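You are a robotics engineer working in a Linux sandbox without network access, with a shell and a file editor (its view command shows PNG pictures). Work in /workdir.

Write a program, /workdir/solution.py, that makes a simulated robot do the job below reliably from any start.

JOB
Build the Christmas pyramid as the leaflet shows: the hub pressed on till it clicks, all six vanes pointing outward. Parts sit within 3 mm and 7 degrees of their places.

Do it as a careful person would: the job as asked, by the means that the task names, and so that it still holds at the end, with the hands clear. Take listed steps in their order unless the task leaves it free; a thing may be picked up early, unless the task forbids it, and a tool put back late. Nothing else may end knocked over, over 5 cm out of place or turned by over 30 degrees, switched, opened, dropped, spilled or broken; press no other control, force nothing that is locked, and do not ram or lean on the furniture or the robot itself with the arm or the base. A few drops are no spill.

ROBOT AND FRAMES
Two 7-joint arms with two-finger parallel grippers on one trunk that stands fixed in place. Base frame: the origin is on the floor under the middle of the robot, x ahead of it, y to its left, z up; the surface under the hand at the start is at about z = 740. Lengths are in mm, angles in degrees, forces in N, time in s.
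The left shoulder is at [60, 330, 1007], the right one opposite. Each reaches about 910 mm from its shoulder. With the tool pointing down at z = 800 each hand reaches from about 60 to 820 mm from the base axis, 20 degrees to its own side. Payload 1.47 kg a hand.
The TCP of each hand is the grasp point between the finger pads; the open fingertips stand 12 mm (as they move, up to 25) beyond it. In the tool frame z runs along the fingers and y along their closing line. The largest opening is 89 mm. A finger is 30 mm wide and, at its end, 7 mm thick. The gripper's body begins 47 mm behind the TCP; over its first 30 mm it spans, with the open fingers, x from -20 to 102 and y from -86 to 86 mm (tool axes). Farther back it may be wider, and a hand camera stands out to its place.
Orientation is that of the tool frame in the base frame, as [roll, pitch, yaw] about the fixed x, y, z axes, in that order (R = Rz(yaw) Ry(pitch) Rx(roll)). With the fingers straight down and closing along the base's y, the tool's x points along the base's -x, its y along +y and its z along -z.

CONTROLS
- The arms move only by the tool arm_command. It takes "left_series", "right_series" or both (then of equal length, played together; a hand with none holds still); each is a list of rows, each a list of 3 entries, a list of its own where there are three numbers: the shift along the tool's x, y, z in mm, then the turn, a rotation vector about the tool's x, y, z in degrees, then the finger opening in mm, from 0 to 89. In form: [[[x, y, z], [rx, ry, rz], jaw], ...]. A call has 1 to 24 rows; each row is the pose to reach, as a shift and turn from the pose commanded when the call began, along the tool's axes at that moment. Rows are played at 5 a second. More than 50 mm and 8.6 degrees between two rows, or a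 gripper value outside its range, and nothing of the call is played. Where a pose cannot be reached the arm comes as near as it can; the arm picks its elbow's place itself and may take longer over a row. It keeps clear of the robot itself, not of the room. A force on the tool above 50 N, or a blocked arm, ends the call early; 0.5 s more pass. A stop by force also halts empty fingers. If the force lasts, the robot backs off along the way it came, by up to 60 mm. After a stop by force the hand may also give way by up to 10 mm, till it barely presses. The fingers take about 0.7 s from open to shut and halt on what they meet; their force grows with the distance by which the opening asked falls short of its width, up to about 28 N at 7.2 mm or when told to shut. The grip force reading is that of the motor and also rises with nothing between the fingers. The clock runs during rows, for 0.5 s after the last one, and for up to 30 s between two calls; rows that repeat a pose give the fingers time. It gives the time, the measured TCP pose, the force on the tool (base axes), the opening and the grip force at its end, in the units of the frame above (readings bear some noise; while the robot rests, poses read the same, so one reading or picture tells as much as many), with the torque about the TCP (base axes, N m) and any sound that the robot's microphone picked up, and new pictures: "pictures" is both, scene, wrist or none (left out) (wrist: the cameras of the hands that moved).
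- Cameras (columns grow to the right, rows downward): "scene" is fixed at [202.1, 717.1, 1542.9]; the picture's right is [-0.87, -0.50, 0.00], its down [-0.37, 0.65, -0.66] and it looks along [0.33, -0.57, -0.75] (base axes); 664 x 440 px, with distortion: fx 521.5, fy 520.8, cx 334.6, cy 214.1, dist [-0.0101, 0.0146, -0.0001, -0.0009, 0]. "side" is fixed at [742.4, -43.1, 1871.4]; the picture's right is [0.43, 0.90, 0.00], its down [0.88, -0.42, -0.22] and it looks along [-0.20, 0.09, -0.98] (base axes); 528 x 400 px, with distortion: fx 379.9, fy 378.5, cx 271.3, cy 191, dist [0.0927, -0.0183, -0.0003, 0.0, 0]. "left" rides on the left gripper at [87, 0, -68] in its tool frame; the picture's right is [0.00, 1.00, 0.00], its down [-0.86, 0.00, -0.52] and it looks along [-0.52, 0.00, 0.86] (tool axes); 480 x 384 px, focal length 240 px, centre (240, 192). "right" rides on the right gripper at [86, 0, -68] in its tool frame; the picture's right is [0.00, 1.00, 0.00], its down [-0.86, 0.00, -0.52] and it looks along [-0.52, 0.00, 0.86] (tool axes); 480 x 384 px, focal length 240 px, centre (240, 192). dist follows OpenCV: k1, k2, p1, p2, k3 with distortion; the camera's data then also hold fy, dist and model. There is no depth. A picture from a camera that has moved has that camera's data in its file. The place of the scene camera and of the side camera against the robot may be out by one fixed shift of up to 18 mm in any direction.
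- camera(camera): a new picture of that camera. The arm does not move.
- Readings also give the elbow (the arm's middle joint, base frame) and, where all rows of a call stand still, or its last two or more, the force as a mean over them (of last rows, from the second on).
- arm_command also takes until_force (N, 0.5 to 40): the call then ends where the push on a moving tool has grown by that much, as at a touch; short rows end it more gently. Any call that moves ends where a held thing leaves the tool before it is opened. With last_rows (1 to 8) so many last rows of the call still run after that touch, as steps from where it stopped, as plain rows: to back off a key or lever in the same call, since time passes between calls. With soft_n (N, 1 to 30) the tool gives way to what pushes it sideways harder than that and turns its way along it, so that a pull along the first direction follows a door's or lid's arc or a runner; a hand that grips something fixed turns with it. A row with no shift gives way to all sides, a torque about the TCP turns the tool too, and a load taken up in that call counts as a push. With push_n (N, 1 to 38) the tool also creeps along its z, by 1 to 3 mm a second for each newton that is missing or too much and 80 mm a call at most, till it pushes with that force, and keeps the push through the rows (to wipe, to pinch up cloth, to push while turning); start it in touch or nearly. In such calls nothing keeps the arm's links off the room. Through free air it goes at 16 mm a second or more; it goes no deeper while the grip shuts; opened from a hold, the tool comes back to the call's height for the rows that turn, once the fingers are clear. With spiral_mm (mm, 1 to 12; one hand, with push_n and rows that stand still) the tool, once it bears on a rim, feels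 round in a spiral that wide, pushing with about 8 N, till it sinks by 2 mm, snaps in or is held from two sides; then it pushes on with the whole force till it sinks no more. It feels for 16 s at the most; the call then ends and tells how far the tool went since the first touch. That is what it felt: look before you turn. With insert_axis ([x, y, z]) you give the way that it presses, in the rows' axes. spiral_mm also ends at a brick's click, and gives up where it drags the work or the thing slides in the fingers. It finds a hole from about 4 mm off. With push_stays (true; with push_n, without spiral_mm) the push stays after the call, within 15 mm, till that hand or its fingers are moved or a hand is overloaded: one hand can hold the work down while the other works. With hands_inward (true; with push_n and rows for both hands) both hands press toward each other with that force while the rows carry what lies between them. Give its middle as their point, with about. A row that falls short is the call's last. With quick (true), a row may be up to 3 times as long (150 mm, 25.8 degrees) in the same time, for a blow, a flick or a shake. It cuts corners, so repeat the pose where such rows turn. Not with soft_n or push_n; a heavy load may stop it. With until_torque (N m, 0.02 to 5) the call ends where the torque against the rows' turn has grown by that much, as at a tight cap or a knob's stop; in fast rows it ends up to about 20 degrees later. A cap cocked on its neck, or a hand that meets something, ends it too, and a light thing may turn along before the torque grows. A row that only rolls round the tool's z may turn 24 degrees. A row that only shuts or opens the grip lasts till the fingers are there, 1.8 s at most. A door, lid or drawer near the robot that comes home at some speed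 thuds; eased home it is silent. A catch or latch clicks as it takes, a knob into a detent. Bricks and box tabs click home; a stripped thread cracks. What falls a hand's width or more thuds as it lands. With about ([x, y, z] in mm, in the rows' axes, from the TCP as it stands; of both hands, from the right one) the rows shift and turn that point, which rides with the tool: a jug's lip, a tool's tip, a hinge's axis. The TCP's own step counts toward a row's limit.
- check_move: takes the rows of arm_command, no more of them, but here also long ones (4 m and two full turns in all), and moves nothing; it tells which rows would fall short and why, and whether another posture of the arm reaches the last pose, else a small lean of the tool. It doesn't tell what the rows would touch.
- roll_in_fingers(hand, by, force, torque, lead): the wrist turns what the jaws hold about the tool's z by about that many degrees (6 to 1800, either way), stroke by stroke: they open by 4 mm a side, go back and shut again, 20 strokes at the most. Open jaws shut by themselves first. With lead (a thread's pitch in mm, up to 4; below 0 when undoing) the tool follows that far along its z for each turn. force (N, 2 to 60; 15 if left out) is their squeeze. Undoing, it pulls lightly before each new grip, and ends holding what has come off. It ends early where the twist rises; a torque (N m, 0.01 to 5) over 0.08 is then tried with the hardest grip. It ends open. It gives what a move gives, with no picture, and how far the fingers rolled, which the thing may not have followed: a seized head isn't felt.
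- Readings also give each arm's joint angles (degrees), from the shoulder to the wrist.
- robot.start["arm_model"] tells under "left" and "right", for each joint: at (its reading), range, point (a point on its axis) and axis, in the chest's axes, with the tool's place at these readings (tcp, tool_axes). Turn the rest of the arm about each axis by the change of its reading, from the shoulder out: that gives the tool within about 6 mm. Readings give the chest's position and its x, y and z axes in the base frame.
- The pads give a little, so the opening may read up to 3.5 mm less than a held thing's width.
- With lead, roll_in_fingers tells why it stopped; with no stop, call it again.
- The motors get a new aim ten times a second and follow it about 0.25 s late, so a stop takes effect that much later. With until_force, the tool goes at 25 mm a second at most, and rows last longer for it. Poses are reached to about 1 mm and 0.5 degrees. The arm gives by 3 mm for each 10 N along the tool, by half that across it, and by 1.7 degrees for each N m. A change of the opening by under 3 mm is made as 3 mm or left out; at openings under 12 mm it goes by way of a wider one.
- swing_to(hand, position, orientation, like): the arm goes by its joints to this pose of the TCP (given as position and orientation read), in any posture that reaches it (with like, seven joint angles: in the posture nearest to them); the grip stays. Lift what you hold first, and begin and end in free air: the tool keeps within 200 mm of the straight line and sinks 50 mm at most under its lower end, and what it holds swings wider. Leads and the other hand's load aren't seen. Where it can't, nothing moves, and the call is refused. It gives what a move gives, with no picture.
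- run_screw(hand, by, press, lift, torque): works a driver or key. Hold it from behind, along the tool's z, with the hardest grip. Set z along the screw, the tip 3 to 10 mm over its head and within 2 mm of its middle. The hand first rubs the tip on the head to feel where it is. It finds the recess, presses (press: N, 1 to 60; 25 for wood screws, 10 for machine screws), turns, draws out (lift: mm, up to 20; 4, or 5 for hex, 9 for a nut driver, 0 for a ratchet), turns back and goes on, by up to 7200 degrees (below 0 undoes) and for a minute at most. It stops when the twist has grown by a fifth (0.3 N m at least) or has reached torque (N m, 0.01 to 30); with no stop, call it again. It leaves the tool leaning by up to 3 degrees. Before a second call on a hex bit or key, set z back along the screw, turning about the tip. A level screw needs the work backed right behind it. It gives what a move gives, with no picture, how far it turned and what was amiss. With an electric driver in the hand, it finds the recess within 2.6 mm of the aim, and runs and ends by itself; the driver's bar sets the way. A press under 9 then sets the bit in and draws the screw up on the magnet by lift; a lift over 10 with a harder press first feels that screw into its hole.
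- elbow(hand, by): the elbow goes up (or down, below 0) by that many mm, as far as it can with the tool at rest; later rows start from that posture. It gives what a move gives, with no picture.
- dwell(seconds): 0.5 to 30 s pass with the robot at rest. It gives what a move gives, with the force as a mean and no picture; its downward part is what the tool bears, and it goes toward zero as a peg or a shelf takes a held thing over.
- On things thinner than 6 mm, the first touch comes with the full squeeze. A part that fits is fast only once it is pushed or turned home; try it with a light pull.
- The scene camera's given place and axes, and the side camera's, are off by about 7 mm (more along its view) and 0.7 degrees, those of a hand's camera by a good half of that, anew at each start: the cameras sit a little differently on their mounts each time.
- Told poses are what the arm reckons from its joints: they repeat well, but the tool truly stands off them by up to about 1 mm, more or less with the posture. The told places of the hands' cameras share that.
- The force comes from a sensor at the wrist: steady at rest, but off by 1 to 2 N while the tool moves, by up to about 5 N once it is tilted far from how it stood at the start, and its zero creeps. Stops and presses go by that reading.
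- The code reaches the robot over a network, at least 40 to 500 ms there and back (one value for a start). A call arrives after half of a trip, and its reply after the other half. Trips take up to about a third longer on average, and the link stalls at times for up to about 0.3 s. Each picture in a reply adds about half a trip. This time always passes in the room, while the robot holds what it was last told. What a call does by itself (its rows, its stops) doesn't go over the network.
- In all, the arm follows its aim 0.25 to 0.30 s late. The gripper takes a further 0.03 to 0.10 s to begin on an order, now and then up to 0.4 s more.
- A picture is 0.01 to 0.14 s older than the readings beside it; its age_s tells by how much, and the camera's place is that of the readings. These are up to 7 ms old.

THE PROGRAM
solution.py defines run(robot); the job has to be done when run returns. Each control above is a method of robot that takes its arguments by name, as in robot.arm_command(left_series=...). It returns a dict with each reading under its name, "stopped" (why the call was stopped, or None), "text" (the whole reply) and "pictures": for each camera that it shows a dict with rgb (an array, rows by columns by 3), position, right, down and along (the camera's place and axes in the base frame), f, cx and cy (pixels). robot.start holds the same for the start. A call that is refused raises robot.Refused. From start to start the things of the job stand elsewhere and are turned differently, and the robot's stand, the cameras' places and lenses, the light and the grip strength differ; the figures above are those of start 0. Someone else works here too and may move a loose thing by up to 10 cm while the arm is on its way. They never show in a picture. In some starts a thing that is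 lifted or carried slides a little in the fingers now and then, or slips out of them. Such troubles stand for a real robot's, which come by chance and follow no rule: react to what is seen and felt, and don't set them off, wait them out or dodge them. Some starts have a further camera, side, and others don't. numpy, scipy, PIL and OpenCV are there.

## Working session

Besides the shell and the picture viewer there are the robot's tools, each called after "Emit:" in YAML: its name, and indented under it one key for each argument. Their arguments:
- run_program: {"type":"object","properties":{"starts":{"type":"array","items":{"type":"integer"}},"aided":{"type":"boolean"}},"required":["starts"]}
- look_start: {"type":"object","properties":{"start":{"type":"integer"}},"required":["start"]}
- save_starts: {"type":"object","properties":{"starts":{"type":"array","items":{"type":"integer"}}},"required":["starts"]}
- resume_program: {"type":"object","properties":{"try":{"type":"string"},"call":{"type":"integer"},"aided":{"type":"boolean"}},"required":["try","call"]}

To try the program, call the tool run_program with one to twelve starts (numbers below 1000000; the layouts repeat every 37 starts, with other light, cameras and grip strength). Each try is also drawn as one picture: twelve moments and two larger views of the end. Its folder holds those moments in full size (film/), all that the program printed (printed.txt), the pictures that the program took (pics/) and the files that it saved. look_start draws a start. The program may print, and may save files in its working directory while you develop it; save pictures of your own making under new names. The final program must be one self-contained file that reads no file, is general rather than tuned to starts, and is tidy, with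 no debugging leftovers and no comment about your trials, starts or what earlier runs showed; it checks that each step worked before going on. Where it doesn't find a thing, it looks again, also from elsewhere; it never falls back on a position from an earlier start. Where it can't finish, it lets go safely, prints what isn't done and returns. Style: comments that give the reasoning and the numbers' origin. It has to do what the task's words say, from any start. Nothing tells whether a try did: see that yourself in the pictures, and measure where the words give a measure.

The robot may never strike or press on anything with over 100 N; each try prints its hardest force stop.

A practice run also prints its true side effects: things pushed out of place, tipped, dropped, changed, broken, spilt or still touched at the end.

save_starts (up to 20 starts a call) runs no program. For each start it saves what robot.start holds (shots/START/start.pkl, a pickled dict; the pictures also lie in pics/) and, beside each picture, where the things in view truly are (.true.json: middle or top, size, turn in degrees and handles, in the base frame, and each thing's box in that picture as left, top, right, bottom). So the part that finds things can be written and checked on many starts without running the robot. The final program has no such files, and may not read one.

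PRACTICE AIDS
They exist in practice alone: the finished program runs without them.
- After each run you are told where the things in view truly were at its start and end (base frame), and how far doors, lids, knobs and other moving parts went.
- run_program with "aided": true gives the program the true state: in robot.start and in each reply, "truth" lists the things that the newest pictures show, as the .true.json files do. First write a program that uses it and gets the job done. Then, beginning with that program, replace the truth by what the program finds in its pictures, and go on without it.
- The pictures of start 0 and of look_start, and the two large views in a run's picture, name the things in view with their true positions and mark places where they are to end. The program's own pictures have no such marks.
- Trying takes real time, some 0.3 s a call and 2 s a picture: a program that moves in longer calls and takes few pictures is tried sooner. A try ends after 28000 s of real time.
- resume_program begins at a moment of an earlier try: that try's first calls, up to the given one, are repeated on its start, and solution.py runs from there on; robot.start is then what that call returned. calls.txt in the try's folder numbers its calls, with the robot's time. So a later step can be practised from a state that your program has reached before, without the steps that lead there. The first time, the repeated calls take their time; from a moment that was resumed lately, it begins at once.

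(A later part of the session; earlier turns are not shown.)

```bash
cd /workdir && cat src/p7_plan.py
```

```text
# ---------------------------------------------------------------------------------------------
# Choosing a grasp that works at both ends
# ---------------------------------------------------------------------------------------------

BACK = 50.0  # the open fingers start this far from a grasp, and end this far from a seat
HOVER = 8.0  # height of a part's foot over the mouth of its hole while both are measured
STAND_OFF = 130.0  # from there the two hands approach each other in a straight line
HANDOVER_COST = 1.5
LEAST_GAP = 1.3  # between a finger and anything that it is not to touch


class Grip:
    """A way to pinch a part: across its `width` along `closing`, with the pads over `patch`.

    The patch's points lie in the middle plane. Pads that cover `enough` of them hold firmly.
    The fingers come with `play` mm to spare.
    """

    def __init__(self, kind, closing, width, patch, enough, cost=0.0, play=12.0):
        self.kind, self.closing, self.width = kind, closing, width
        self.patch, self.enough, self.cost = patch, enough, cost
        self.round = kind not in ('bar', 'vane')
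        self.coarse = kind != 'vane' or width < 5  # only a vane's stem has to be met to the millimetre
        self.opening, self.release = width + play, max(width + 8, 12.5)  # under 12 mm the jaws overshoot
        self.leans = range(-180, 180, 10) if kind == 'vane' else range(-90, 91, 15)
        self.yaws = range(0, PERIOD[kind], 15) if self.round and PERIOD[kind] else (0,)


def along_axis(low, high):
    return np.outer(np.arange(low + 0.5, high), Z)


def lattice(*spans, step=1.0):
    return box(*(np.arange(low + step / 2, high, step) if high > low else (low,) for low, high in spans))


def blade_patch(along=(5, 76), across=(-15, 15)):
    points = lattice(along, across, (0, 0), step=3.0)
    return apply(BLADE, points[np.abs(points[:, 1]) < 5.3 + points[:, 0] * 0.165])


GRIPS = [Grip('spindle', Y, 15.8, along_axis(90, 117), 22),
         Grip('fir', Y, 20.6, along_axis(25, 33), 8),
         Grip('fir', Y, 22.8, along_axis(10, 18), 8, cost=0.5),
         Grip('post', Y, 21.0, along_axis(124, 138), 14),
         Grip('post', Y, 17.8, along_axis(45, 110), 25, cost=0.3),
         Grip('bar', Y, 28.0, lattice((-20, 20), (0, 0), (0, 16), step=2.0), 85),
         Grip('candle', Y, 13.8, along_axis(20, 63), 20),
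         Grip('hub', Y, 63.8, along_axis(0, HUB_TOP), 14),
         *(Grip('vane', way * Y, 5.8, lattice((-4.4, 4.4), (0, 0), (13, 48)), 70) for way in (1, -1)),
         *(Grip('vane', way * X, 8.8, lattice((0, 0), (-2.9, 2.9), (13, 48)), 55) for way in (1, -1)),
         *(Grip('vane', way * BLADE[:3, 2], 2.4, blade_patch(), 28, cost=0.3) for way in (1, -1))]
# A lying vane's blade stands up at 55 degrees. Fingers that cannot get square to it may take its
# upper edge at a slant; the light vane then rolls into line as they shut.
EDGE_GRIPS = [Grip('vane', way * BLADE[:3, 2], 2.4, blade_patch((40, 76), across), 20, play=22)
              for way in (1, -1) for across in ((3, 15), (-15, -3))]


def off_finger(points, x, tip, half_x, length, rounding):
    """Distances of points from a finger's face (below 0 on it), for finger places (x, tip) in rows."""
    dx = np.abs(points[:, 0] - x[:, None]) - half_x + rounding
    dz = np.abs(points[:, 2] - tip[:, None] + length / 2) - length / 2 + rounding
    return np.hypot(np.maximum(dx, 0), np.maximum(dz, 0)) + np.minimum(np.maximum(dx, dz), 0) - rounding


@lru_cache(maxsize=None)
def pad_places(grip, lean):
    """Tool poses in the part's frame that pinch it from one direction, and their costs, the best first."""
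    down = np.cross(grip.closing, np.cross(grip.closing, Z))
    tool = frame(grip.patch.mean(0), grip.closing, apply(turn(lean * grip.closing), down))
    patch, skin = apply(inv(tool), grip.patch), apply(inv(tool), SHAPES[grip.kind].skin)
    (x0, _, z0), (x1, _, z1) = patch.min(0), patch.max(0)
    x, _, tip = lattice((x0 - 12, x1 + 12), (0, 0), (z0 + 3, z1 + 20), step=1.0 + grip.coarse).T
    # Round things squirt out of the pads' edge, so they count only from some way in.
    inside = -off_finger(patch, x, tip - 1.4, 14.6, 37, 2.4)
    covered = ramp(inside, 2, 6) if grip.round else ramp(inside, -0.5, 1.5)
    hold = np.minimum(covered.sum(1) / grip.enough, 1)
    x, tip, covered, hold = (values[hold > 0.35] for values in (x, tip, covered, hold))
    wider = skin[(np.abs(skin[:, 1]) > grip.width / 2 + 0.4) & (np.abs(skin[:, 1]) < grip.opening / 2 + 8)]
    clear = off_finger(wider, x, tip, 16.2, 60, 4.5).min(1, initial=ROOMY)
    centre = covered @ patch / covered.sum(1, keepdims=True)
    # A push on the part's foot twists it out of the pads the more, the farther they are off its axis.
    lever = norm(apply(tool, centre)[:, :2])
    cost = (grip.cost + 4 * (1 - hold) ** 2 + 1.2 * ramp(clear, 4.5, LEAST_GAP) + 0.015 * lever
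            + 0.015 * np.hypot(centre[:, 0] - x, tip - centre[:, 2] - 11))
    order = [k for k in np.argsort(cost) if clear[k] > LEAST_GAP]
    tools = np.tile(tool, (len(order), 1, 1))
    tools[:, :3, 3] = apply(tool, np.c_[x, 0 * x, tip - fingertip(grip.width)][order])
    return tools, cost[order]


@lru_cache(maxsize=None)
def finger_corners(opening):
    corners = pads(opening).points
    return corners[ConvexHull(corners).vertices]


@lru_cache(maxsize=None)
def spins(kind):
    """The turns about its axis that leave a part the same."""
    return np.array([turn(yaw * Z) for yaw in range(0, 360, PERIOD[kind] or 15)])


def unlike_grasps(grip, lean, at=None, obstacles=None):
    """Yields a few grasps from one direction, with their costs; the fingers clear what the part lies on."""
    grasps, costs = pad_places(grip, lean)
    left = np.ones(len(grasps), bool)
    if obstacles:
        tools = at @ grasps
        corners = finger_corners(round(grip.opening)) @ tools[:, :3, :3].transpose(0, 2, 1) + tools[:, None, :3, 3]
        left = corners[..., 2].min(1) > TABLE + LEAST_GAP
        left[left] = obstacles.flat_gaps(corners[left]).min(1) > LEAST_GAP
    for spacing in (3, 4, 5, 6, 8, 10, 12, 12):
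        if left.any():
            k = left.argmax()
            left &= norm(grasps[:, :3, 3] - grasps[k, :3, 3]) > spacing
            yield grasps[k], costs[k]


def hands_gap(tool, opening, other, other_opening, detail=half_hand):
    """The gap between two grippers; with `pads` for the detail, between their fingers only."""
    shape = detail(round(opening))
    local = shape.near(inv(other) @ tool, coarse_skin(detail(round(other_opening))), 10, mirrored=True)[0]
    return shape.gaps(local).min(initial=10)


@lru_cache(maxsize=None)
def coarse_skin(shape):
    return np.vstack(both_sides([shape.points, shape.skin[::5]])).T.copy()


class End:
    """One end of a carry: the part's pose and the tool's, in a seat or else where it is picked up."""

    def __init__(self, at, seat, tool, joints, cost):
        self.at, self.seat, self.tool, self.joints, self.cost = at, seat, tool, joints, cost
        self.rise = 45.0 + (seat.depth if seat else 5)  # from there up the part may be swung
        self.way_out = -tool[:3, 2]  # of the open fingers
        self.postures, self.hopeless = None, False

    @property
    def ready(self):
        return pose(BACK * self.way_out) @ self.tool

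    @property
    def top(self):
        return pose(self.rise * Z) @ self.tool


def reach(arm, spots, grasps):
    """For each (pose, seat) spot and its grasp, the end that the arm makes of it, or None."""
    tools = np.array([at for at, _ in spots]) @ grasps
    down = np.flatnonzero(tools[:, 2, 2] < [0.3 if seat else -0.15 for _, seat in spots])
    ends = [None] * len(spots)
    for k, joints, cost in zip(down, *arm.chain.solve(tools[down], arm.joints, effort=0.3)):
        at, seat = spots[k]
        if np.isfinite(cost):
            if seat:
                # The hand's own camera should have the part's foot in its picture, and near.
                foot = apply(inv(tools[k] @ arm.mount.at), at[:3, 3])
                cost += 1.2 * ramp(abs(np.degrees(np.arctan2(foot[1], foot[2])) + 3), 28, 38) + norm(foot) / 400
                # Seen end on, a part shows little of how it is held.
                cost += ramp(angle((tools[k] @ arm.mount.at)[:3, 3] - at[:3, 3], Z), 25, 10)
            ends[k] = End(at, seat, tools[k], joints, cost + 0.5 * (1 + tools[k, 2, 2]))
    return ends


class Hold:
    """One arm's grasp of a part, and the best of the ends that it has in mind, worked out when asked for.

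    Holds from the same direction share their `rough` ends, so a hopeless one is tried only once.
    """

    spare = 0.5  # a plan leaves this much more room in a seat, since no grasp comes out quite as planned
    roll = np.eye(4)  # how the part turns, in its own frame, while the fingers shut

    def __init__(self, arm, part, grip, lean, grasp, weakness, rough, obstacles):
        self.arm, self.part, self.grip, self.lean, self.grasp = arm, part, grip, lean, grasp
        self.weakness, self.rough, self.obstacles = weakness, rough, obstacles
        self.least = min((end.cost for end in rough), default=np.inf)

    @cached_property
    def end(self):
        rough, best = [end for end in self.rough if not end.hopeless], None
        ends = reach(self.arm, [(end.at, end.seat) for end in rough], self.grasp) if rough else []
        for end, like in sorted(((end, like) for end, like in zip(ends, rough) if end), key=lambda pair: pair[0].cost):
            if best and best.cost < end.cost + 0.2:
                break
            end.cost += self.tightness(end)
            like.hopeless = end.hopeless
            if end.cost < (best.cost if best else np.inf):
                best = end
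        return best

    @property
    def cost(self):
        return self.end.cost if self.end else np.inf

    def tightness(self, end):
        """The cost of the gaps on the ways into and out of an end; infinite if one is too small."""
        def gap(things, way, distances, opening):
            smallest = 8
            for distance in distances:
                if smallest > LEAST_GAP:
                    smallest = things.hand_gap(pose(way * distance) @ end.tool, opening, smallest)
            return smallest

        obstacles, grip, chain = self.obstacles, self.grip, self.arm.chain
        opening = grip.release if end.seat else grip.opening
        spare = self.spare if end.seat else min(self.spare, 0)
        least = gap(obstacles, Z, (0,), opening) - spare
        end.hopeless = least < -9 or obstacles.ball_gaps(chain.balls(end.joints)[:, :-6]).min() < -12
        if least < LEAST_GAP or end.hopeless:
            return np.inf
        least = min(least if end.seat else ROOMY, gap(obstacles, Z, (4, 14, 28, end.rise), grip.width) - spare)
        if least < LEAST_GAP:
            return np.inf
        own = Obstacles([Thing(self.part.kind, end.at @ inv(self.roll))], np.inf, -np.inf)
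        room = -np.inf
        for way in (end.way_out, unit(end.way_out + Z), Z):
            if room < min(least, 4):
                more = min(gap(obstacles, way, (4, 12, 25, BACK), opening), 3 * gap(own, way, (0, 10, 25), opening) - 2)
                if more > room + 0.5:
                    room, end.way_out = more, way
        least = min(least, room - min(spare, 0))
        if least > LEAST_GAP:
            end.postures = straight_postures(chain, [end.tool, end.ready, end.top], end.joints)
        if end.postures is None:
            return np.inf
        balls = chain.balls(end.postures)
        if obstacles.ball_gaps(balls[:, :-6]).min() < 0 or at_trunk(balls).any():
            return np.inf
        buried = not end.seat and obstacles.load_gap(self.part, pose(18 * Z) @ end.at) < 1.5
        return 1.5 * ramp(least, 7, LEAST_GAP) + 2 * buried


class Taken(Hold):
    """The grasp that an arm has of its part, with the ends at (pose, seat) spots in mind."""

    spare = -0.7

    def __init__(self, arm, spots=(), obstacles=None):
        rough = list(filter(None, reach(arm, spots, inv(arm.in_hand)))) if spots else []
        super().__init__(arm, arm.held, arm.hold.grip, arm.hold.lean, inv(arm.in_hand), 0.0, rough, obstacles)
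        if obstacles is None:
            self.least, self.end = 0.0, End(arm.held.at, None, arm.at, arm.joints, 0.0)


def straight_postures(chain, tools, like):
    """Postures for poses near one another, if they are so alike that rows lead from one to the next."""
    postures, costs = chain.solve(tools, like, effort=10)
    return postures if np.isfinite(costs).all() and np.abs(postures - postures[0]).max() < 38 else None


class Plan:
    """A hold that picks the part up and one that places it; they meet if they are of different arms."""

    def __init__(self, cost, pick, place, meeting=None):
        self.cost, self.pick, self.place, self.meeting = cost, pick, place, meeting


class Meeting:
    """Where a part changes hands: the taker's grasp, and each arm's tool poses and postures, near and far."""

    def __init__(self, grasp, tools, postures):
        self.grasp, self.tools, self.postures = grasp, tools, postures


class Planner(Watcher):
    """Searches parts, grasps and arms for the carry that is firmest and has the most room."""

    def __init__(self, robot):
        super().__init__(robot)
        self.failed = []  # the holds with which the present step has gone wrong

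    def grudge(self, arm, grip, lean):
        """The extra cost of a way that has failed before, so that the next try is another."""
        return sum(0.7 for hold in self.failed if (hold.arm, hold.grip) == (arm, grip) and abs(wrap(hold.lean - lean)) < 25)

    @staticmethod
    def directions(part, arm, poses, seat, grips=GRIPS):
        """For each direction of grasp (grip, lean, yaw), the ends that the arm reaches among the poses."""
        keys = [(grip, lean, yaw) for grip in grips if grip.kind == part.kind for lean in grip.leans for yaw in grip.yaws
                if len(pad_places(grip, lean)[0])]
        grasps = np.repeat([turn(yaw * Z) @ pad_places(grip, lean)[0][0] for grip, lean, yaw in keys], len(poses), 0)
        ends = reach(arm, [(at, seat) for at in poses] * len(keys), grasps)
        found = {key: list(filter(None, ends[k * len(poses):][:len(poses)])) for k, key in enumerate(keys)}
        return {key: rough for key, rough in found.items() if rough}

    def picks(self, part, grips=GRIPS, roll=np.eye(4)):
        """All holds that may pick the part up."""
        at, obstacles, holds = part.at @ roll, self.obstacles(part).around(part.middle), []
        if not PERIOD[part.kind]:
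            # A round part may be given any turn; with a level y, it can be pinched where it lies.
            at = frame(at[:3, 3], np.cross(at[:3, 2], Z if part.tilt > 3 else at[:3, 3] * (1, 1, 0)), at[:3, 2])
        for arm in self.arms:
            for (grip, lean, yaw), rough in self.directions(part, arm, at @ spins(part.kind), None, grips).items():
                roomiest = max(rough, key=lambda end: apply(end.tool, finger_corners(round(grip.opening)))[:, 2].min())
                holds += [Hold(arm, part, grip, lean, turn(yaw * Z) @ grasp, weakness + self.grudge(arm, grip, lean), rough, obstacles)
                          for grasp, weakness in unlike_grasps(grip, lean, roomiest.at @ turn(yaw * Z), obstacles)]
        return holds

    def slanted_picks(self, part):
        """The holds that take a lying vane by the upper edge of its blade."""
        holds = []
        for grip, degrees in itertools.product(EDGE_GRIPS * (part.kind == 'vane'), range(-48, 49, 12)):
            edge = grip.patch.mean(0)
            if apply(part.at, edge)[2] > apply(part.at, (edge[0], 0, BLADE[2, 3]))[2]:
                roll = turn(degrees * X, edge)
                for hold in self.picks(part, [grip], roll):
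                    hold.roll, hold.weakness = roll, hold.weakness + abs(degrees) / 25
                    holds.append(hold)
        return holds

    def places(self, part, seat, arms):
        """All holds that may put such a part into the seat."""
        at = self.seat_pose(seat)
        obstacles = self.obstacles(part).around(at[:3, 3])
        return [Hold(arm, part, grip, lean, turn(yaw * Z) @ grasp, weakness + self.grudge(arm, grip, lean), rough, obstacles)
                for arm in arms for (grip, lean, yaw), rough in self.directions(part, arm, at @ spins(part.kind), seat).items()
                for grasp, weakness in unlike_grasps(grip, lean)]

    def direct_plan(self, picks, places):
        """The best plan in which one arm does it all."""
        def direction(hold):
            return hold.arm, hold.grip, hold.lean, round(azimuth(hold.grasp[:3, 1]))

        like, best, patience = {direction(place): place for place in places}, None, 0
        same = {(place.arm, place.grasp.tobytes()): place for place in places}
        pairs = [(pick, like[direction(pick)]) for pick in picks if direction(pick) in like]
        for pick, other in sorted(pairs, key=lambda pair: pair[0].weakness + pair[0].least + pair[1].least):
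            # The longer the search goes on after a first plan, the more a better one has to promise.
            most = best.cost - pick.weakness if best else np.inf
            if pick.least + other.least > most - 0.2 - 0.01 * patience:
                break
            place = same.setdefault((pick.arm, pick.grasp.tobytes()), Hold(
                pick.arm, pick.part, pick.grip, pick.lean, pick.grasp, pick.weakness, other.rough, other.obstacles))
            if pick.least + place.cost < most and pick.cost + place.cost < most:
                best = Plan(pick.weakness + pick.cost + place.cost, pick, place)
            patience += bool(best)
        return best

    def handover_plan(self, picks, places, most=np.inf):
        """The best plan that costs less than `most` in which one arm picks the part up and the other places it."""
        bounds = [np.array([hold.weakness + hold.least for hold in holds]) for holds in (picks, places)]
        costs = np.add.outer(*bounds) + HANDOVER_COST
        costs[np.equal.outer([pick.arm.side for pick in picks], [place.arm.side for place in places])] = np.inf
        checked, tries = set(), 0
        while costs.size and costs.min() < most and tries < 4000:
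            i, j = np.unravel_index(costs.argmin(), costs.shape)
            pick, place = picks[i], places[j]
            if pick not in checked:
                checked.add(pick)
                costs[i] += pick.cost - pick.least
            elif place not in checked:
                checked.add(place)
                costs[:, j] += place.cost - place.least
            else:
                meeting = self.meeting(pick, place)
                if meeting:
                    return Plan(costs[i, j], pick, place, meeting)
                costs[i, j], tries = np.inf, tries + 1
        return None

    def meeting(self, giver, taker):
        """Finds how the two hands fit on the part together, and where both arms can then be."""
        grasps = spins(giver.part.kind)[::1 if PERIOD[giver.part.kind] else 2] @ taker.grasp
        # Hands that point at each other are farthest apart.
        for grasp in sorted(grasps, key=lambda grasp: grasp[:3, 2] @ giver.grasp[:3, 2])[:7]:
            meeting = (self.hands_fit(giver.grasp, giver.grip, grasp, taker.grip, 3.2 + giver.spare)
                       and self.meeting_place(giver, taker, grasp))
            if meeting:
                return meeting
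        return None

    @staticmethod
    def hands_fit(giver, givers_grip, taker, takers_grip, least):
        """Whether the taker's open fingers can come in, and the giver's then go out, with a gap to spare."""
        return all(hands_gap(giver, givers_grip.width, taker @ pose(-back * Z), takers_grip.opening, detail) > least + 0.1 * back
                   and hands_gap(giver @ pose(-back * Z), givers_grip.release, taker, takers_grip.width, detail) > least + 0.1 * back
                   for detail, back in ((pads, 0), (half_hand, 0), (half_hand, 15), (half_hand, 40)))

    def meeting_place(self, giver, taker, grasp):
        """Over the table, and low, so that a part that is lost does not fall far."""
        axes = Rotation.random(600, random_state=0).as_matrix()
        axes = axes[((axes @ giver.grasp[:3, 2]) @ (0, np.sign(giver.arm.chain.shoulder[1]), 0) < 0.2)
                    & ((axes @ giver.grasp[:3, 2])[:, 2] < 0.1) & ((axes @ grasp[:3, 2])[:, 2] < 0.1)][:80]
        x = max(self.table[1, 0] - TABLE_DEPTH + 110, 450)
        poses = np.array([pose((x, y, z), a) for a in axes for y in (-130, 130) for z in (TABLE + 200, TABLE + 320)]).reshape(-1, 4, 4)
        arms, grasps, obstacles = (giver.arm, taker.arm), (giver.grasp, grasp), self.obstacles(giver.part)
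        solved = [arm.chain.solve(poses @ own, arm.joints, 0.3) for arm, own in zip(arms, grasps)]
        costs = solved[0][1] + solved[1][1] + (poses[:, 2, 3] - TABLE) / 300
        for k in np.argsort(costs)[:min(np.isfinite(costs).sum(), 40)]:
            tools = [poses[k] @ own @ np.array([np.eye(4), pose(-STAND_OFF * Z)]) for own in grasps]
            postures = [straight_postures(arm.chain, own, joints[k]) for arm, own, (joints, _) in zip(arms, tools, solved)]
            if any(own is None for own in postures):
                continue
            one, two = balls = [arm.chain.balls(own) for arm, own in zip(arms, postures)]
            apart_by = min(arm_gaps(one[:, :-6], two).min(), arm_gaps(two[:, :-6], one).min(),
                           arm_gaps(one[1:], two[:1])[0] - 5, arm_gaps(two[1:], one[:1])[0] - 5)
            if apart_by > ARMS_APART and all(obstacles.ball_gaps(own).min() > 15 and not at_trunk(own).any() for own in balls):
                return Meeting(grasp, tools, postures)
        return None

    def open_seats(self, kind):
        """The far seats come first, so that the hands need not reach over what they have built."""
        return sorted(self.free_seats(kind), key=lambda seat: -self.seat_pose(seat)[0, 3])

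    def plan(self, picks, kind):
        """The best plan for the first seat that one of the picks can fill, or None."""
        for seat in self.open_seats(kind) if picks else ():
            places = self.places(picks[0].part, seat, self.arms)
            direct = self.direct_plan(picks, places)
            plan = self.handover_plan(picks, places, direct.cost if direct else np.inf) or direct
            if plan:
                return plan
        return None

    def plan_from_hand(self, arm):
        """The same for a part that is in the fingers already."""
        part, taken = arm.held, Taken(arm)
        for seat in self.open_seats(part.kind):
            at = self.seat_pose(seat)
            direct = Taken(arm, [(spun, seat) for spun in at @ spins(part.kind)], self.obstacles().around(at[:3, 3]))
            if direct.cost > HANDOVER_COST + 1.5:
                plan = self.handover_plan([taken], self.places(part, seat, [self.other(arm)]), direct.cost)
                if plan:
                    return plan
            if direct.end:
                return Plan(direct.cost, taken, direct)
        return None

    def resting_place(self, arm):
        """A hold that puts the held part down on free table, if possible where there is a plan for it."""
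        part, obstacles, found = arm.held, self.obstacles(), []
        spots = level_grid(self.table + [[70, 250], [-150, -250]], 35, TABLE + 25).reshape(-1, 3)
        room = np.minimum(obstacles.tree.query(spots)[0], 90) * (obstacles.flat_gaps(spots) > 5)
        # Both arms reach best some 430 mm ahead, in the middle.
        worth = room / 30 - np.abs(spots[:, 1]) / 150 - np.abs(spots[:, 0] - 430) / 200
        for _ in range(8):
            spot = spots[worth.argmax()]
            worth[norm(spots - spot) < 60] = -np.inf
            for tilt in [np.eye(4)] * (part.kind != 'vane') + lying(part.kind):
                points = apply(tilt, part.shape.points)
                rest = pose(-np.r_[points[:, :2].mean(0), points[:, 2].min()]) @ tilt
                poses = [pose((*spot[:2], TABLE + 2)) @ turn(yaw * Z) @ rest for yaw in range(0, 360, 30)]
                poses = [spun for at in poses if obstacles.load_gap(part, pose(15 * Z) @ at) > 12 for spun in at @ spins(part.kind)]
                hold = Taken(arm, [(at, None) for at in poses], obstacles.around(spot))
                if hold.rough and hold.end:
                    if self.plan(self.picks(Thing(part.kind, pose(-2 * Z) @ hold.end.at)), part.kind):
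                        return hold
                    found.append(hold)
        return found[0] if found else None
```

```bash
cd /workdir && cat src/p8_skills.py
```

```text
# ---------------------------------------------------------------------------------------------
# Picking up, handing over, putting in
# ---------------------------------------------------------------------------------------------

TOUCH = 4.0  # a push of this much is a touch; the sensor errs by up to 2 N while the tool moves
# How far from the model's outline edges are sought, round by round, in pixels.
WIDE, COARSE, FINE = (24, 16, 10, 6, 3, 2), (14, 9, 5, 3, 2), (5, 3, 2, 2)
# Where else to try a hole than where it is seen. The parts' chamfers catch it from about 1.2 mm off.
HOPS = [0 * Z] * 2 + [1.4 * heading(a) for a in (0, 180, 90, 270)] + [2.4 * heading(a) for a in (45, 225, 135, 315)]


def off_square(eyes, target, other_eye):
    """Rates eyes by how nearly they look at the target from the same side as another, or from across."""
    return sum(1.5 * (unit((eyes - target) * axes) @ unit((other_eye - target) * axes)) ** 2 for axes in (1, X + Y))


def turned_like(kind, seat, at):
    """The seat's pose, turned about its axis as near to the part's pose as the part's likeness allows."""
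    local = inv(seat) @ at
    yaw = np.degrees(np.arctan2(local[1, 0] - local[0, 1], local[0, 0] + local[1, 1]))
    period = PERIOD[kind]
    return seat @ turn((period * round(yaw / period) if period else yaw) * Z)


class Picker(Planner):
    """The moves that take a part into the fingers, each with the looks that go with it."""

    def lose(self, part, why):
        self.forget(part)
        raise Mishap(f'the {part.kind} {why}')

    def check_neighbours(self, views, place):
        if self.review(views, square_round(place, 180)):
            raise Mishap('something is no longer where it was')

    def confirm(self, part, view):
        """Measures a loose part in a new view. Its older views count too, as long as they agree."""
        screens = screens_of(self.things, part)
        fresh = max((fit([view], [self.body_of(part)], screens, reaches, spacing=3)[0] for reaches in (FINE, COARSE)), key=merit)
        log('  confirm', part.kind, 'merit %.2f' % merit(fresh), 'moved %.1f' % differ(part.kind, fresh.at, part.at))
        # Before a ground of its own colour a part shows few edges; they will do if they are where they were.
        least = 0.2 if differ(part.kind, fresh.at, part.at) < 2.5 else 0.35
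        if not self.shows(part.kind, fresh, [view], [thing for thing in self.things if thing is not part], least):
            self.lose(part, 'is not where it was')
        agree = differ(part.kind, fresh.at, part.at) < 7
        part.views = [view] + part.views[:4] * int(agree)
        bodies = [fit(part.views, [self.body_of(Thing(part.kind, at))], screens, FINE, slack=0.6, spacing=3)[0]
                  for at in [fresh.at] + look_alikes(part.kind, fresh.at) * (not part.close)]
        # A look-alike has to be clearly better than the pose that earlier views have chosen.
        body = max(bodies, key=lambda body: merit(body) + 0.03 * (body is bodies[0]))
        log('   ', np.round([merit(b) for b in bodies], 2), 'unsure %.2f' % body.unsure(part.shape.middle), np.round(apply(body.at, part.shape.middle), 1), 'tilt %.1f' % angle(body.at[:3, 2], Z))
        part.at = body.at

    def get_ready(self, hold):
        """Brings the open hand before the part and measures it. Tells whether the plan still fits."""
        arm, part, end = hold.arm, hold.part, hold.end
        part.at = end.at
        if arm.jaw != hold.grip.opening:
            arm.set_jaw(hold.grip.opening)
        self.make_room(arm, end.postures)
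        if not part.close:
            eyes = eyes_round(part.middle, (130 + part.shape.radius,), (45, 65, 85))
            costs = 0.7 * off_square(eyes, part.middle, (end.ready @ arm.mount.at)[:3, 3])
            view = self.look_from(arm, eyes, part.middle, costs, sights=apply(part.at, part.shape.centres),
                                  hand_side=-0.7 * end.tool[:3, 0])
            if view:
                self.confirm(part, view)
                self.check_neighbours([view], part.middle)
        if differ(part.kind, part.at, end.at) < 6:
            self.travel(arm, end.postures[1], end.ready)
            self.confirm(part, self.snap(arm))
        part.close = True
        return (differ(part.kind, part.at, end.at) < 6
                and self.obstacles(part).hand_gap(part.at @ hold.grasp, hold.grip.opening) > -1)

    @staticmethod
    def reach_in(arm, tool, way_out):
        """Brings the open fingers round a part, slowly for the last 5 mm. Tells whether they got there."""
        start = arm.at
        arm.move(pose(max((start - tool)[:3, 3] @ way_out - 5, 20) * way_out) @ tool)
        arm.move(pose(5 * way_out) @ tool, step=5, until_force=TOUCH + 2)
        if not arm.stopped:
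            arm.move(tool, step=1.2, until_force=TOUCH)
        short = apart(arm.at, tool)[0]
        log('  reach_in short %.1f' % short, np.round(arm.force, 1))
        if short > 2.5:
            arm.move(start)
        elif arm.stopped:
            arm.shift(0.6 * way_out)
        return short <= 2.5

    @staticmethod
    def pinch(arm, grip):
        """Shuts the fingers. Tells whether they halt at the part's width, less what the pads give."""
        arm.set_jaw(0)
        log('  pinch width %.1f of %.1f' % (arm.width, grip.width), np.round(arm.force, 1))
        return max(grip.width - 3.5, 0.35 * grip.width) < arm.width < grip.width + 2.5

    @staticmethod
    def take(hold, part):
        """Notes the part as held. The fingers have drawn it into their middle plane."""
        arm = hold.arm
        in_hand = inv(arm.at) @ part.at
        in_hand = pose(-apply(in_hand, hold.grip.patch.mean(0))[1] * Y) @ in_hand
        arm.held, arm.in_hand, arm.gripped, arm.hold = part, in_hand, in_hand, hold
        part.at, part.seat, part.square = arm.at @ in_hand, None, False

    def pick_up(self, hold):
        arm, part, end = hold.arm, hold.part, hold.end
        part.close, part.views = False, []
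        if not self.reach_in(arm, part.at @ hold.grasp, end.way_out):
            raise Mishap(f'the fingers met something on their way to the {part.kind}')
        if not self.pinch(arm, hold.grip):
            self.let_go(arm, hold.grip.opening, end.way_out)
            raise Mishap(f'the fingers missed the {part.kind}')
        self.take(hold, part)
        arm.shift(20 * Z, step=4)
        arm.shift((end.rise - 20) * Z)
        self.check_held(arm)

    @staticmethod
    def let_go(arm, opening, way_out):
        arm.held = None
        arm.set_jaw(opening)
        arm.shift(BACK * way_out, step=8)

    @staticmethod
    def held_body(arm, slid=False):
        """A held part is as it was gripped, unless it has slid; that it does in the plane of the pads."""
        body = Body(arm.held.shape, arm.at @ arm.gripped, (3, 0.7, 3, 1.5, 7, 1.5) if slid else (0.6, 0.4, 0.6, 0.7, 0.9, 0.7),
                    inv(arm.gripped) @ pose((fingertip(arm.width) - 10) * Z))
        body.at = arm.held.at.copy()
        body.shape_in = lambda view: None if view.earlier else body.shape
        return body

    def check_fingers(self, arm):
        if arm.emptied:
            part, arm.held = arm.held, None
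            self.lose(part, 'has slipped out of the fingers')

    def measure(self, views, things, reaches, arm=None, doubt=1.0):
        """Measures built things together, and with them the part that an arm holds. Returns the bodies."""
        def attempt(held, reaches, doubt):
            return fit(views, [self.body_of(thing, doubt) for thing in things] + held, screens, reaches, slack, spacing=3)

        def held(slid=False):
            return [self.held_body(arm, slid)] if arm else []

        screens = screens_of(self.things, *things, arm and arm.held)
        slack = [0.3 if view.mount is views[0].mount else 1.0 for view in views]
        bodies = attempt(held(), reaches, doubt)
        if min(map(merit, bodies[:len(things)]), default=1) < 0.65:
            # A touch may have tipped a support as far as the play in its hole lets it.
            bodies = max(bodies, attempt(held(), WIDE, 2.0), key=lambda found: sum(map(merit, found)) + 0.05 * (found is bodies))
        if arm and merit(bodies[-1]) < 0.7:
            # That the part has slid is believed only if it makes a clearly better fit.
            slid = attempt(held(slid=True), COARSE, 1.5)
            if merit(slid[-1]) < 0.55:
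                slid = max(slid, attempt([self.seek_in_fingers(arm, views)], FINE, 1.5), key=lambda found: merit(found[-1]))
            if merit(slid[-1]) > max(merit(bodies[-1]) + 0.17, 0.5):
                log('  SLID %.2f -> %.2f' % (merit(bodies[-1]), merit(slid[-1])), np.round(slid[-1].strayed(), 1))
                bodies, arm.gripped = slid, inv(arm.at) @ slid[-1].at
        for thing, body in zip(things, bodies):
            if merit(body) > 0.35:
                self.update(thing, body.at)
        if arm and merit(bodies[-1]) > 0.35:
            arm.held.at, arm.in_hand = bodies[-1].at, inv(arm.at) @ bodies[-1].at
        return bodies

    def seek_in_fingers(self, arm, views):
        """The best fit of the held part from many guesses of how it has slid and turned."""
        bodies = []
        for step in itertools.product((-6, 0, 6), (0,), (0, 7), (0,), (-30, -14, 0, 14, 30), (0,)):
            body = self.held_body(arm, slid=True)
            body.nudge(np.array(step))
            body.guess = body.at
            bodies += fit(views, [body], screens_of(self.things, arm.held), (12, 7, 3, 2), slack=1.0, spacing=5)
        return max(bodies, key=merit)

    def check_held(self, arm, views=None):
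        self.check_fingers(arm)
        body = self.measure(views or [self.snap(arm)], [], FINE, arm)[0]
        log('  held merit %.2f' % merit(body), np.round(body.strayed(), 1), 'width %.1f' % arm.width)

    def hand_over(self, giver, place, meeting):
        """The taker measures the part in the giver's fingers and grips it; only then does the giver let go."""
        taker, part, grip = place.arm, giver.held, giver.hold.grip
        self.make_room(giver, meeting.postures[0])
        self.travel(giver, meeting.postures[0][0], meeting.tools[0][0])
        if taker.jaw != place.grip.opening:
            taker.set_jaw(place.grip.opening)
        self.travel(taker, meeting.postures[1][1], meeting.tools[1][1], others_yield=False)
        self.check_held(giver, [self.snap(giver), self.snap(taker)])
        if not self.hands_fit(giver.at, grip, part.at @ meeting.grasp, place.grip, 1.2):
            raise Mishap(f'the {part.kind} has slid, and the hands no longer fit round it')
        taker.move(part.at @ meeting.grasp @ pose(-40 * Z))
        # Now the part is measured as the taker reckons, which is not quite as the giver does.
        body = fit([self.snap(taker), self.snap(giver)], [Body(part.shape, part.at, (3, 3, 3, 1.5, 1.5, 1.5))],
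                   screens_of(self.things, part), COARSE, slack=1.2)[0]
        log('  taker sees %.2f' % merit(body), np.round(body.strayed(), 1))
        tool = body.at @ meeting.grasp
        taken = merit(body) > 0.35 and self.reach_in(taker, tool, -tool[:3, 2]) and self.pinch(taker, place.grip)
        leaver, opening = (giver, grip.release) if taken else (taker, place.grip.opening)
        if taken:
            giver.held, part.at = None, body.at
            self.take(place, part)
        if leaver.jaw != opening:
            leaver.set_jaw(opening)
        leaver.move(leaver.at @ pose(-30 * Z), step=6, rest=0)
        leaver.move(leaver.at @ pose((30 - STAND_OFF) * Z))
        if not taken:
            raise Mishap(f'the other hand did not get hold of the {part.kind}')
        self.check_held(taker, [self.snap(taker), self.snap(giver)])

    def lay_down(self, arm):
        """Puts the held part on the table, so that it can be taken another way."""
        part, hold = arm.held, self.resting_place(arm)
        if hold is None:
            raise Mishap(f'there is no room to put the {part.kind} down')
        log('  lay_down at', np.round(hold.end.at[:3, 3]))
        self.make_room(arm, hold.end.postures)
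        self.travel(arm, hold.end.postures[2], hold.end.top)
        self.check_held(arm)
        tool = hold.end.at @ inv(arm.in_hand)
        arm.move(pose(6 * Z) @ tool, step=6, until_force=TOUCH)
        if not arm.stopped:
            arm.move(pose(-5 * Z) @ tool, step=0.8, until_force=TOUCH - 1)
        self.let_go(arm, hold.grip.opening, hold.end.way_out)


class Work:
    """One try at putting a held part into its seat."""

    def __init__(self, hold, supports):
        self.arm, self.part, self.grasp, self.end, self.seat = hold.arm, hold.part, hold.grasp, hold.end, hold.end.seat
        self.supports = supports  # what the part meets on its way into the seat
        self.watched = False  # whether the free hand looks on
        self.earlier = []  # views of the supports that still hold, as nothing has been touched since
        self.entered = False  # whether the part is so far in that it is not to be drawn out again
        self.rest_force = np.zeros(3)


class Fitter(Picker):
    """The moves that put a held part into its seat, while the free hand watches from the side."""

    def supports(self, seat):
        kinds = {'bar': ('base', 'post', 'spindle'), 'hub': ('spindle', 'bar')}.get(seat.kind, (seat.host,))
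        return [thing for kind in kinds for thing in self.built(kind)]

    def mouths(self, seat):
        """Points round the places where a part first meets its supports."""
        places = [(0, 0, seat.depth)] + [(x, 0, PEG_HEIGHT) for x in (POST_X, -POST_X) if seat.kind == 'bar']
        return apply(self.seat_pose(seat), np.vstack([ring(4, 1, sides=4) + place for place in places]))

    def post_watch(self, work):
        """Sends the free hand to where it sees the hole from the side, and returns its picture."""
        arm, helper, seat = work.arm, self.other(work.arm), work.seat
        mouth = self.seat_pose(seat)[:3, 3] + seat.depth * Z
        hover = pose((seat.depth + HOVER) * Z) @ work.end.tool
        eyes = eyes_round(mouth, (125, 170, 230, 310), (12, 24, 37, 50))
        costs = (off_square(eyes, mouth, (hover @ arm.mount.at)[:3, 3])
                 + norm(eyes - mouth) / 70 + 1.2 * np.abs(unit(eyes - mouth)[:, 2] - 0.5))
        sights = np.vstack([self.mouths(seat), mouth + np.outer((HOVER + 3, HOVER + 12), Z)])
        if helper.jaw != OPEN:
            helper.set_jaw(OPEN)
        view = self.look_from(helper, eyes, mouth + 10 * Z, costs, sights=sights, keep_off=work.end.postures,
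                              screens=[*arm.screens(hover), (HOUSING, hover)])
        work.watched = view is not None
        return view

    def peek(self, work):
        """Where the part will hide its hole from the hand's own camera, the hand first looks past it on both sides."""
        def hides(tool):
            eye = (tool @ arm.mount.at)[:3, 3]
            return hidden(eye, self.mouths(work.seat), [(work.part.shape, tool @ arm.in_hand), *arm.screens(tool)]).mean() > 0.2

        arm, helper, top = work.arm, self.other(work.arm), work.arm.at
        if not hides(pose((work.seat.depth + HOVER) * Z) @ work.end.tool):
            return
        obstacles, across = self.obstacles(), np.cross(Z, heading(azimuth((top @ arm.mount.at)[:3, 3] - work.end.at[:3, 3])))
        for side in (across, -across):
            far = next((far for far in range(15, 70, 5) if not hides(pose(far * side) @ top)), None)
            tools = [pose(share * (far + 5) * side) @ top for share in (0, 0.33, 0.67, 1)] if far else [top]
            postures = straight_postures(arm.chain, tools, arm.joints)
            if far and postures is not None:
                balls = arm.chain.balls(postures)
                if self.gaps_along(arm, tools, balls, obstacles).min() > 3 and arm_gaps(balls, helper.chain.balls(helper.joints)).min() > 8:
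                    arm.move(tools[-1], step=15)
                    view = self.snap(arm)
                    view.earlier, view.screens = True, [*view.screens, (work.part.shape, work.part.at)]
                    work.earlier.append(view)
        if work.earlier:
            arm.move(top, step=15)
        log('  peeks', len(work.earlier))

    def both_views(self, work):
        return [self.snap(work.arm)] + ([self.snap(self.other(work.arm))] if work.watched else [])

    def check_supports(self, work, bodies):
        """Gives up a support whose outline is in view but does not lie on edges."""
        for thing, body in zip(work.supports, bodies):
            if body.support < 0.3 and body.length > 120:
                self.lose(thing, 'is not where it was')

    def check_work(self, work, reaches=FINE, doubt=0.3):
        """Measures the held part together with what it goes into."""
        arm = work.arm
        self.check_fingers(arm)
        bodies = self.measure(self.both_views(work) + work.earlier, work.supports, reaches, arm, doubt)
        log('  work', np.round([merit(b) for b in bodies], 2), 'unsure %.2f %.2f' % (bodies[-1].unsure(0 * Z), max(b.unsure(apply(inv(b.at), self.mouths(work.seat)[0])) for b in bodies[:-1])),
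            'slip', np.round(bodies[-1].strayed(), 1), 'h %.1f' % self.height(work))
        if not work.entered:
            self.check_supports(work, bodies)
            distance, degrees = apart(inv(arm.in_hand), work.grasp)
            if distance > 6 or degrees > 7:
                raise Mishap(f'the {work.part.kind} has slid in the fingers')

    def target(self, work, height):
        """The part's pose at a height over its seat. The bar goes by the rod first, and then by the pegs."""
        goal = turned_like(work.part.kind, self.seat_pose(work.seat), work.part.at)
        if work.part.kind == 'bar':
            pegs = np.array([apply(post.at, 150 * Z) for post in self.built('post')])
            middle = apply(self.built('spindle')[0].at, 186 * Z) if height > 30 else pegs.mean(0)
            goal = turned_like('bar', pose((*middle[:2], goal[2, 3])) @ turn(azimuth(pegs[0] - pegs[1]) * Z), work.part.at)
        return goal @ pose(height * Z)

    def height(self, work):
        return apply(inv(self.seat_pose(work.seat)), work.part.at[:3, 3])[2]

    def line_up(self, work, height, hop=0 * Z):
        goal = self.target(work, height)
        log('  line_up off', np.round(apply(inv(goal), work.part.at[:3, 3]), 1), np.round(rotvec(inv(goal) @ work.part.at), 1))
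        work.arm.come_down(pose(hop) @ goal @ inv(work.arm.in_hand))

    def lower(self, work, height, force):
        """Lowers the part by feel, at 5 mm a second, to a height over its seat, and measures it there."""
        work.arm.shift((height - self.height(work)) * self.seat_pose(work.seat)[:3, 2], step=1.0, until_force=force)
        log('  lower to %.1f got %.1f' % (height, self.height(work)), np.round(work.arm.force, 1))
        if work.part.kind != 'bar':
            work.earlier = []  # the posts stand firm, but the rotor tips and turns at a touch
        self.check_work(work)

    def thread(self, work, mouth, floor):
        """Gets the part into the mouth of its hole and on toward the floor, both given as heights over the seat."""
        arm, foot = work.arm, work.part.at[:3, 3]
        # The pads bear a twist of about 0.2 N m; the bar meets its pegs 74 mm from them.
        lever = POST_X if work.part.kind == 'bar' else norm((apply(arm.at, (fingertip(arm.width) - 10) * Z) - foot)[:2])
        force = float(np.clip(200 / max(lever, 1), TOUCH, 7))
        # One camera tells least about places along its own line of sight, so the first hops go that way.
        sight = turn(azimuth(foot - (arm.at @ arm.mount.at)[:3, 3]) * Z)
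        self.line_up(work, mouth + 8)
        self.check_work(work)
        for hop in HOPS:
            self.line_up(work, mouth + 2.5, apply(sight, hop))
            work.rest_force = arm.force
            self.lower(work, floor, force)
            if self.height(work) < mouth - 3.5:
                return
            arm.shift(4 * Z, step=2)
        raise Mishap(f'the {work.part.kind} does not find its hole')

    def press(self, work, floor, force):
        """Gives way sideways, by the arm's 0.15 mm for each N, and then pushes on."""
        work.arm.shift(0.15 * (work.arm.force - work.rest_force) * (1, 1, 0))
        self.lower(work, floor, force)

    def press_home(self, arm, down, most):
        """Pushes on by a few newtons at a time until a click is heard, and then takes the push off."""
        start, rest = arm.at, arm.force
        for _ in range(25):
            pushed = (arm.at - start)[:3, 3] @ down
            log('   push %.1f' % pushed, np.round(arm.force - rest, 1))
            if arm.clicked or pushed > most or (rest - arm.force) @ down > 36:
                break
            arm.shift(1.5 * down, step=0.5)
        arm.shift(-0.3 * max((rest - arm.force) @ down, 0) * down, step=2)  # the arm gives 0.3 mm for each N

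    def insert(self, work):
        """Brings the held part from over its hole into its seat."""
        kind, mouth = work.part.kind, work.seat.depth
        work.arm.clicked = False
        if kind == 'bar':
            self.thread(work, mouth, 29)
            if self.height(work) > 32:
                self.press(work, 29, 12)
            # The rod now goes where the bar takes it.
            mouth, work.supports = PEG_HEIGHT, [thing for thing in work.supports if thing.kind != 'spindle']
        self.thread(work, mouth, -2)
        work.entered = True
        if kind == 'hub':
            self.press_home(work.arm, -self.seat_pose(work.seat)[:3, 2], self.height(work) + 4)
            work.part.clicked = work.arm.clicked
        for force in (12, 18) * (kind != 'hub'):
            if self.height(work) > 1.5:
                self.press(work, -4, force)

    def put_in(self, hold):
        work = Work(hold, self.supports(hold.end.seat))
        arm, part, end, seat = work.arm, work.part, work.end, work.seat
        helper, planned = self.other(arm), self.seat_pose(seat)
        view = self.post_watch(work)
        if view:
            bodies = self.measure([view], work.supports, COARSE, doubt=0.6)
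            log('  host', np.round([merit(b) for b in bodies], 2), np.round(bodies[0].strayed(), 1), 'eye', np.round(view.eye - end.at[:3, 3]))
            self.check_supports(work, bodies)
            self.check_neighbours([view], planned[:3, 3])
            if apart(planned, self.seat_pose(seat))[0] > 8:
                return
        stood = helper.at
        self.travel(arm, end.postures[2], end.top)
        if apart(helper.at, stood)[0] > 5 or not view:
            self.post_watch(work)
        self.peek(work)
        arm.move(self.target(work, seat.depth + HOVER + 12) @ inv(arm.in_hand), step=10)
        self.check_work(work, COARSE, 1.0)
        self.insert(work)
        part.seat = seat
        self.let_go(arm, hold.grip.release, end.way_out)
        self.check_seated(part, self.both_views(work))
        self.failed = []

    def check_seated(self, part, views):
        """Measures a part in its seat; where that leaves a doubt, the hands look from other sides too."""
        seat = part.seat
        for again in (False, True):
            if again:
                views = views + self.look_round(part.middle, 2, (150, 220), (25, 45, 65), apply(part.at, part.shape.centres))
            body = self.measure(views, [*self.supports(seat), part], FINE)[-1]
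            local = inv(turned_like(part.kind, self.seat_pose(seat), part.at)) @ part.at
            log('  seated merit %.2f' % merit(body), np.round(local[:3, 3], 1), np.round(rotvec(local), 1))
            if merit(body) > 0.45 - 0.1 * again and self.sits(part.kind, part.at, seat):
                part.square = part.kind in ('post', 'bar') and part.tilt < 1.5
                return
        self.lose(part, 'is not in its seat')


# ---------------------------------------------------------------------------------------------
# The job
# ---------------------------------------------------------------------------------------------

class Builder(Fitter):
    """Takes one step at a time, each chosen from how things then stand, so a mishap just leads to other steps."""

    def fetch(self, kind):
        """Picks up a part. Where none can go straight to a seat, one is fetched to be put down elsewhere."""
        picks = [hold for part in self.all_of(kind) if not part.seat for hold in self.picks(part)]
        plan = self.plan(picks, kind)
        if plan:
            log(kind, 't=%.0f cpu %.0f' % (self.robot.t, _time.process_time()), show(plan), np.round(plan.pick.part.middle), 'tilt %.0f' % plan.pick.part.tilt)
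        hold = plan.pick if plan else next((hold for hold in sorted(picks, key=lambda hold: hold.weakness + hold.least) if hold.end), None)
        if hold is None:
            raise Mishap(f'no {kind} can be gripped')
        self.trying = hold
        if self.get_ready(hold):
            self.pick_up(hold)

    def deliver(self, arm):
        self.check_fingers(arm)
        kind, plan = arm.held.kind, self.plan_from_hand(arm)
        log(' deliver', plan and show(plan))
        if plan is None:
            self.lay_down(arm)
            raise Mishap(f'the {kind} could not be brought to a seat as it was held')
        elif plan.meeting:
            self.trying = plan.place
            self.hand_over(arm, plan.place, plan.meeting)
        else:
            self.trying = plan.place
            self.put_in(plan.place)

    def back_off(self, arm):
        """Takes a hand out of a tight place: upward with a part, or else the roomiest way."""
        obstacles = self.obstacles()

        def gap(shift):
            tool = pose(shift) @ arm.at
            return min(obstacles.hand_gap(tool, arm.width), obstacles.load_gap(arm.held, tool @ arm.in_hand) if arm.held else ROOMY)

        if gap(0 * Z) < 12:
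            ways = [Z] if arm.held else [-arm.at[:3, 2], unit(Z - arm.at[:3, 2]), Z]
            arm.shift(BACK * max(ways, key=lambda way: sum(gap(way * far) for far in (5, 12, 25, BACK))), step=2, until_force=6)
            if arm.stopped and arm.held:
                # The part is caught, and pulling on would drag the work along.
                self.forget(arm.held)
                self.let_go(arm, arm.hold.grip.release, arm.hold.end.way_out)

    def recover(self):
        self.failed += filter(None, [self.trying])
        self.trying = None
        for arm in self.arms:
            if arm.held and arm.emptied:
                self.forget(arm.held)
                arm.held = None
            self.back_off(arm)
            if arm.held and not arm.emptied:
                self.check_held(arm)

    def undone(self):
        return [kind for kind in ORDER if len(self.built(kind)) < sum(seat.kind == kind for seat in SEATS)]

    def step(self):
        """Does the next thing that is due. Tells whether there is more to do."""
        holder = next((arm for arm in self.arms if arm.held), None)
        kind = next(iter(self.undone()), None)
        if kind is None:
            return False
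        if self.last_seen is not None or self.missing('base') or self.missing(kind):
            self.searches += 1
            log('search', [k for k in SHAPES if self.missing(k)])
            self.search(self.searches)
            log(' found; missing', [k for k in SHAPES if self.missing(k)])
            if self.missing('base') or self.missing(kind):
                raise Mishap(f'the {"base" if self.missing("base") else kind} is not to be found')
        elif holder and holder.held.kind == kind:
            self.deliver(holder)
        elif holder:
            self.lay_down(holder)
        else:
            self.fetch(kind)
        return True

    def build(self):
        self.trying, self.searches, mishaps = None, 0, 0
        self.first_look()
        for _ in range(150):
            try:
                if not self.step():
                    break
            except Mishap as mishap:
                log('MISHAP', mishap)
                mishaps += 1
                if mishaps > 8:
                    break
                self.recover()
        print(len([t for t in self.things if t.seat]), 'seated;', mishaps, 'mishaps')


def run(robot):
    Builder(robot).build()
```

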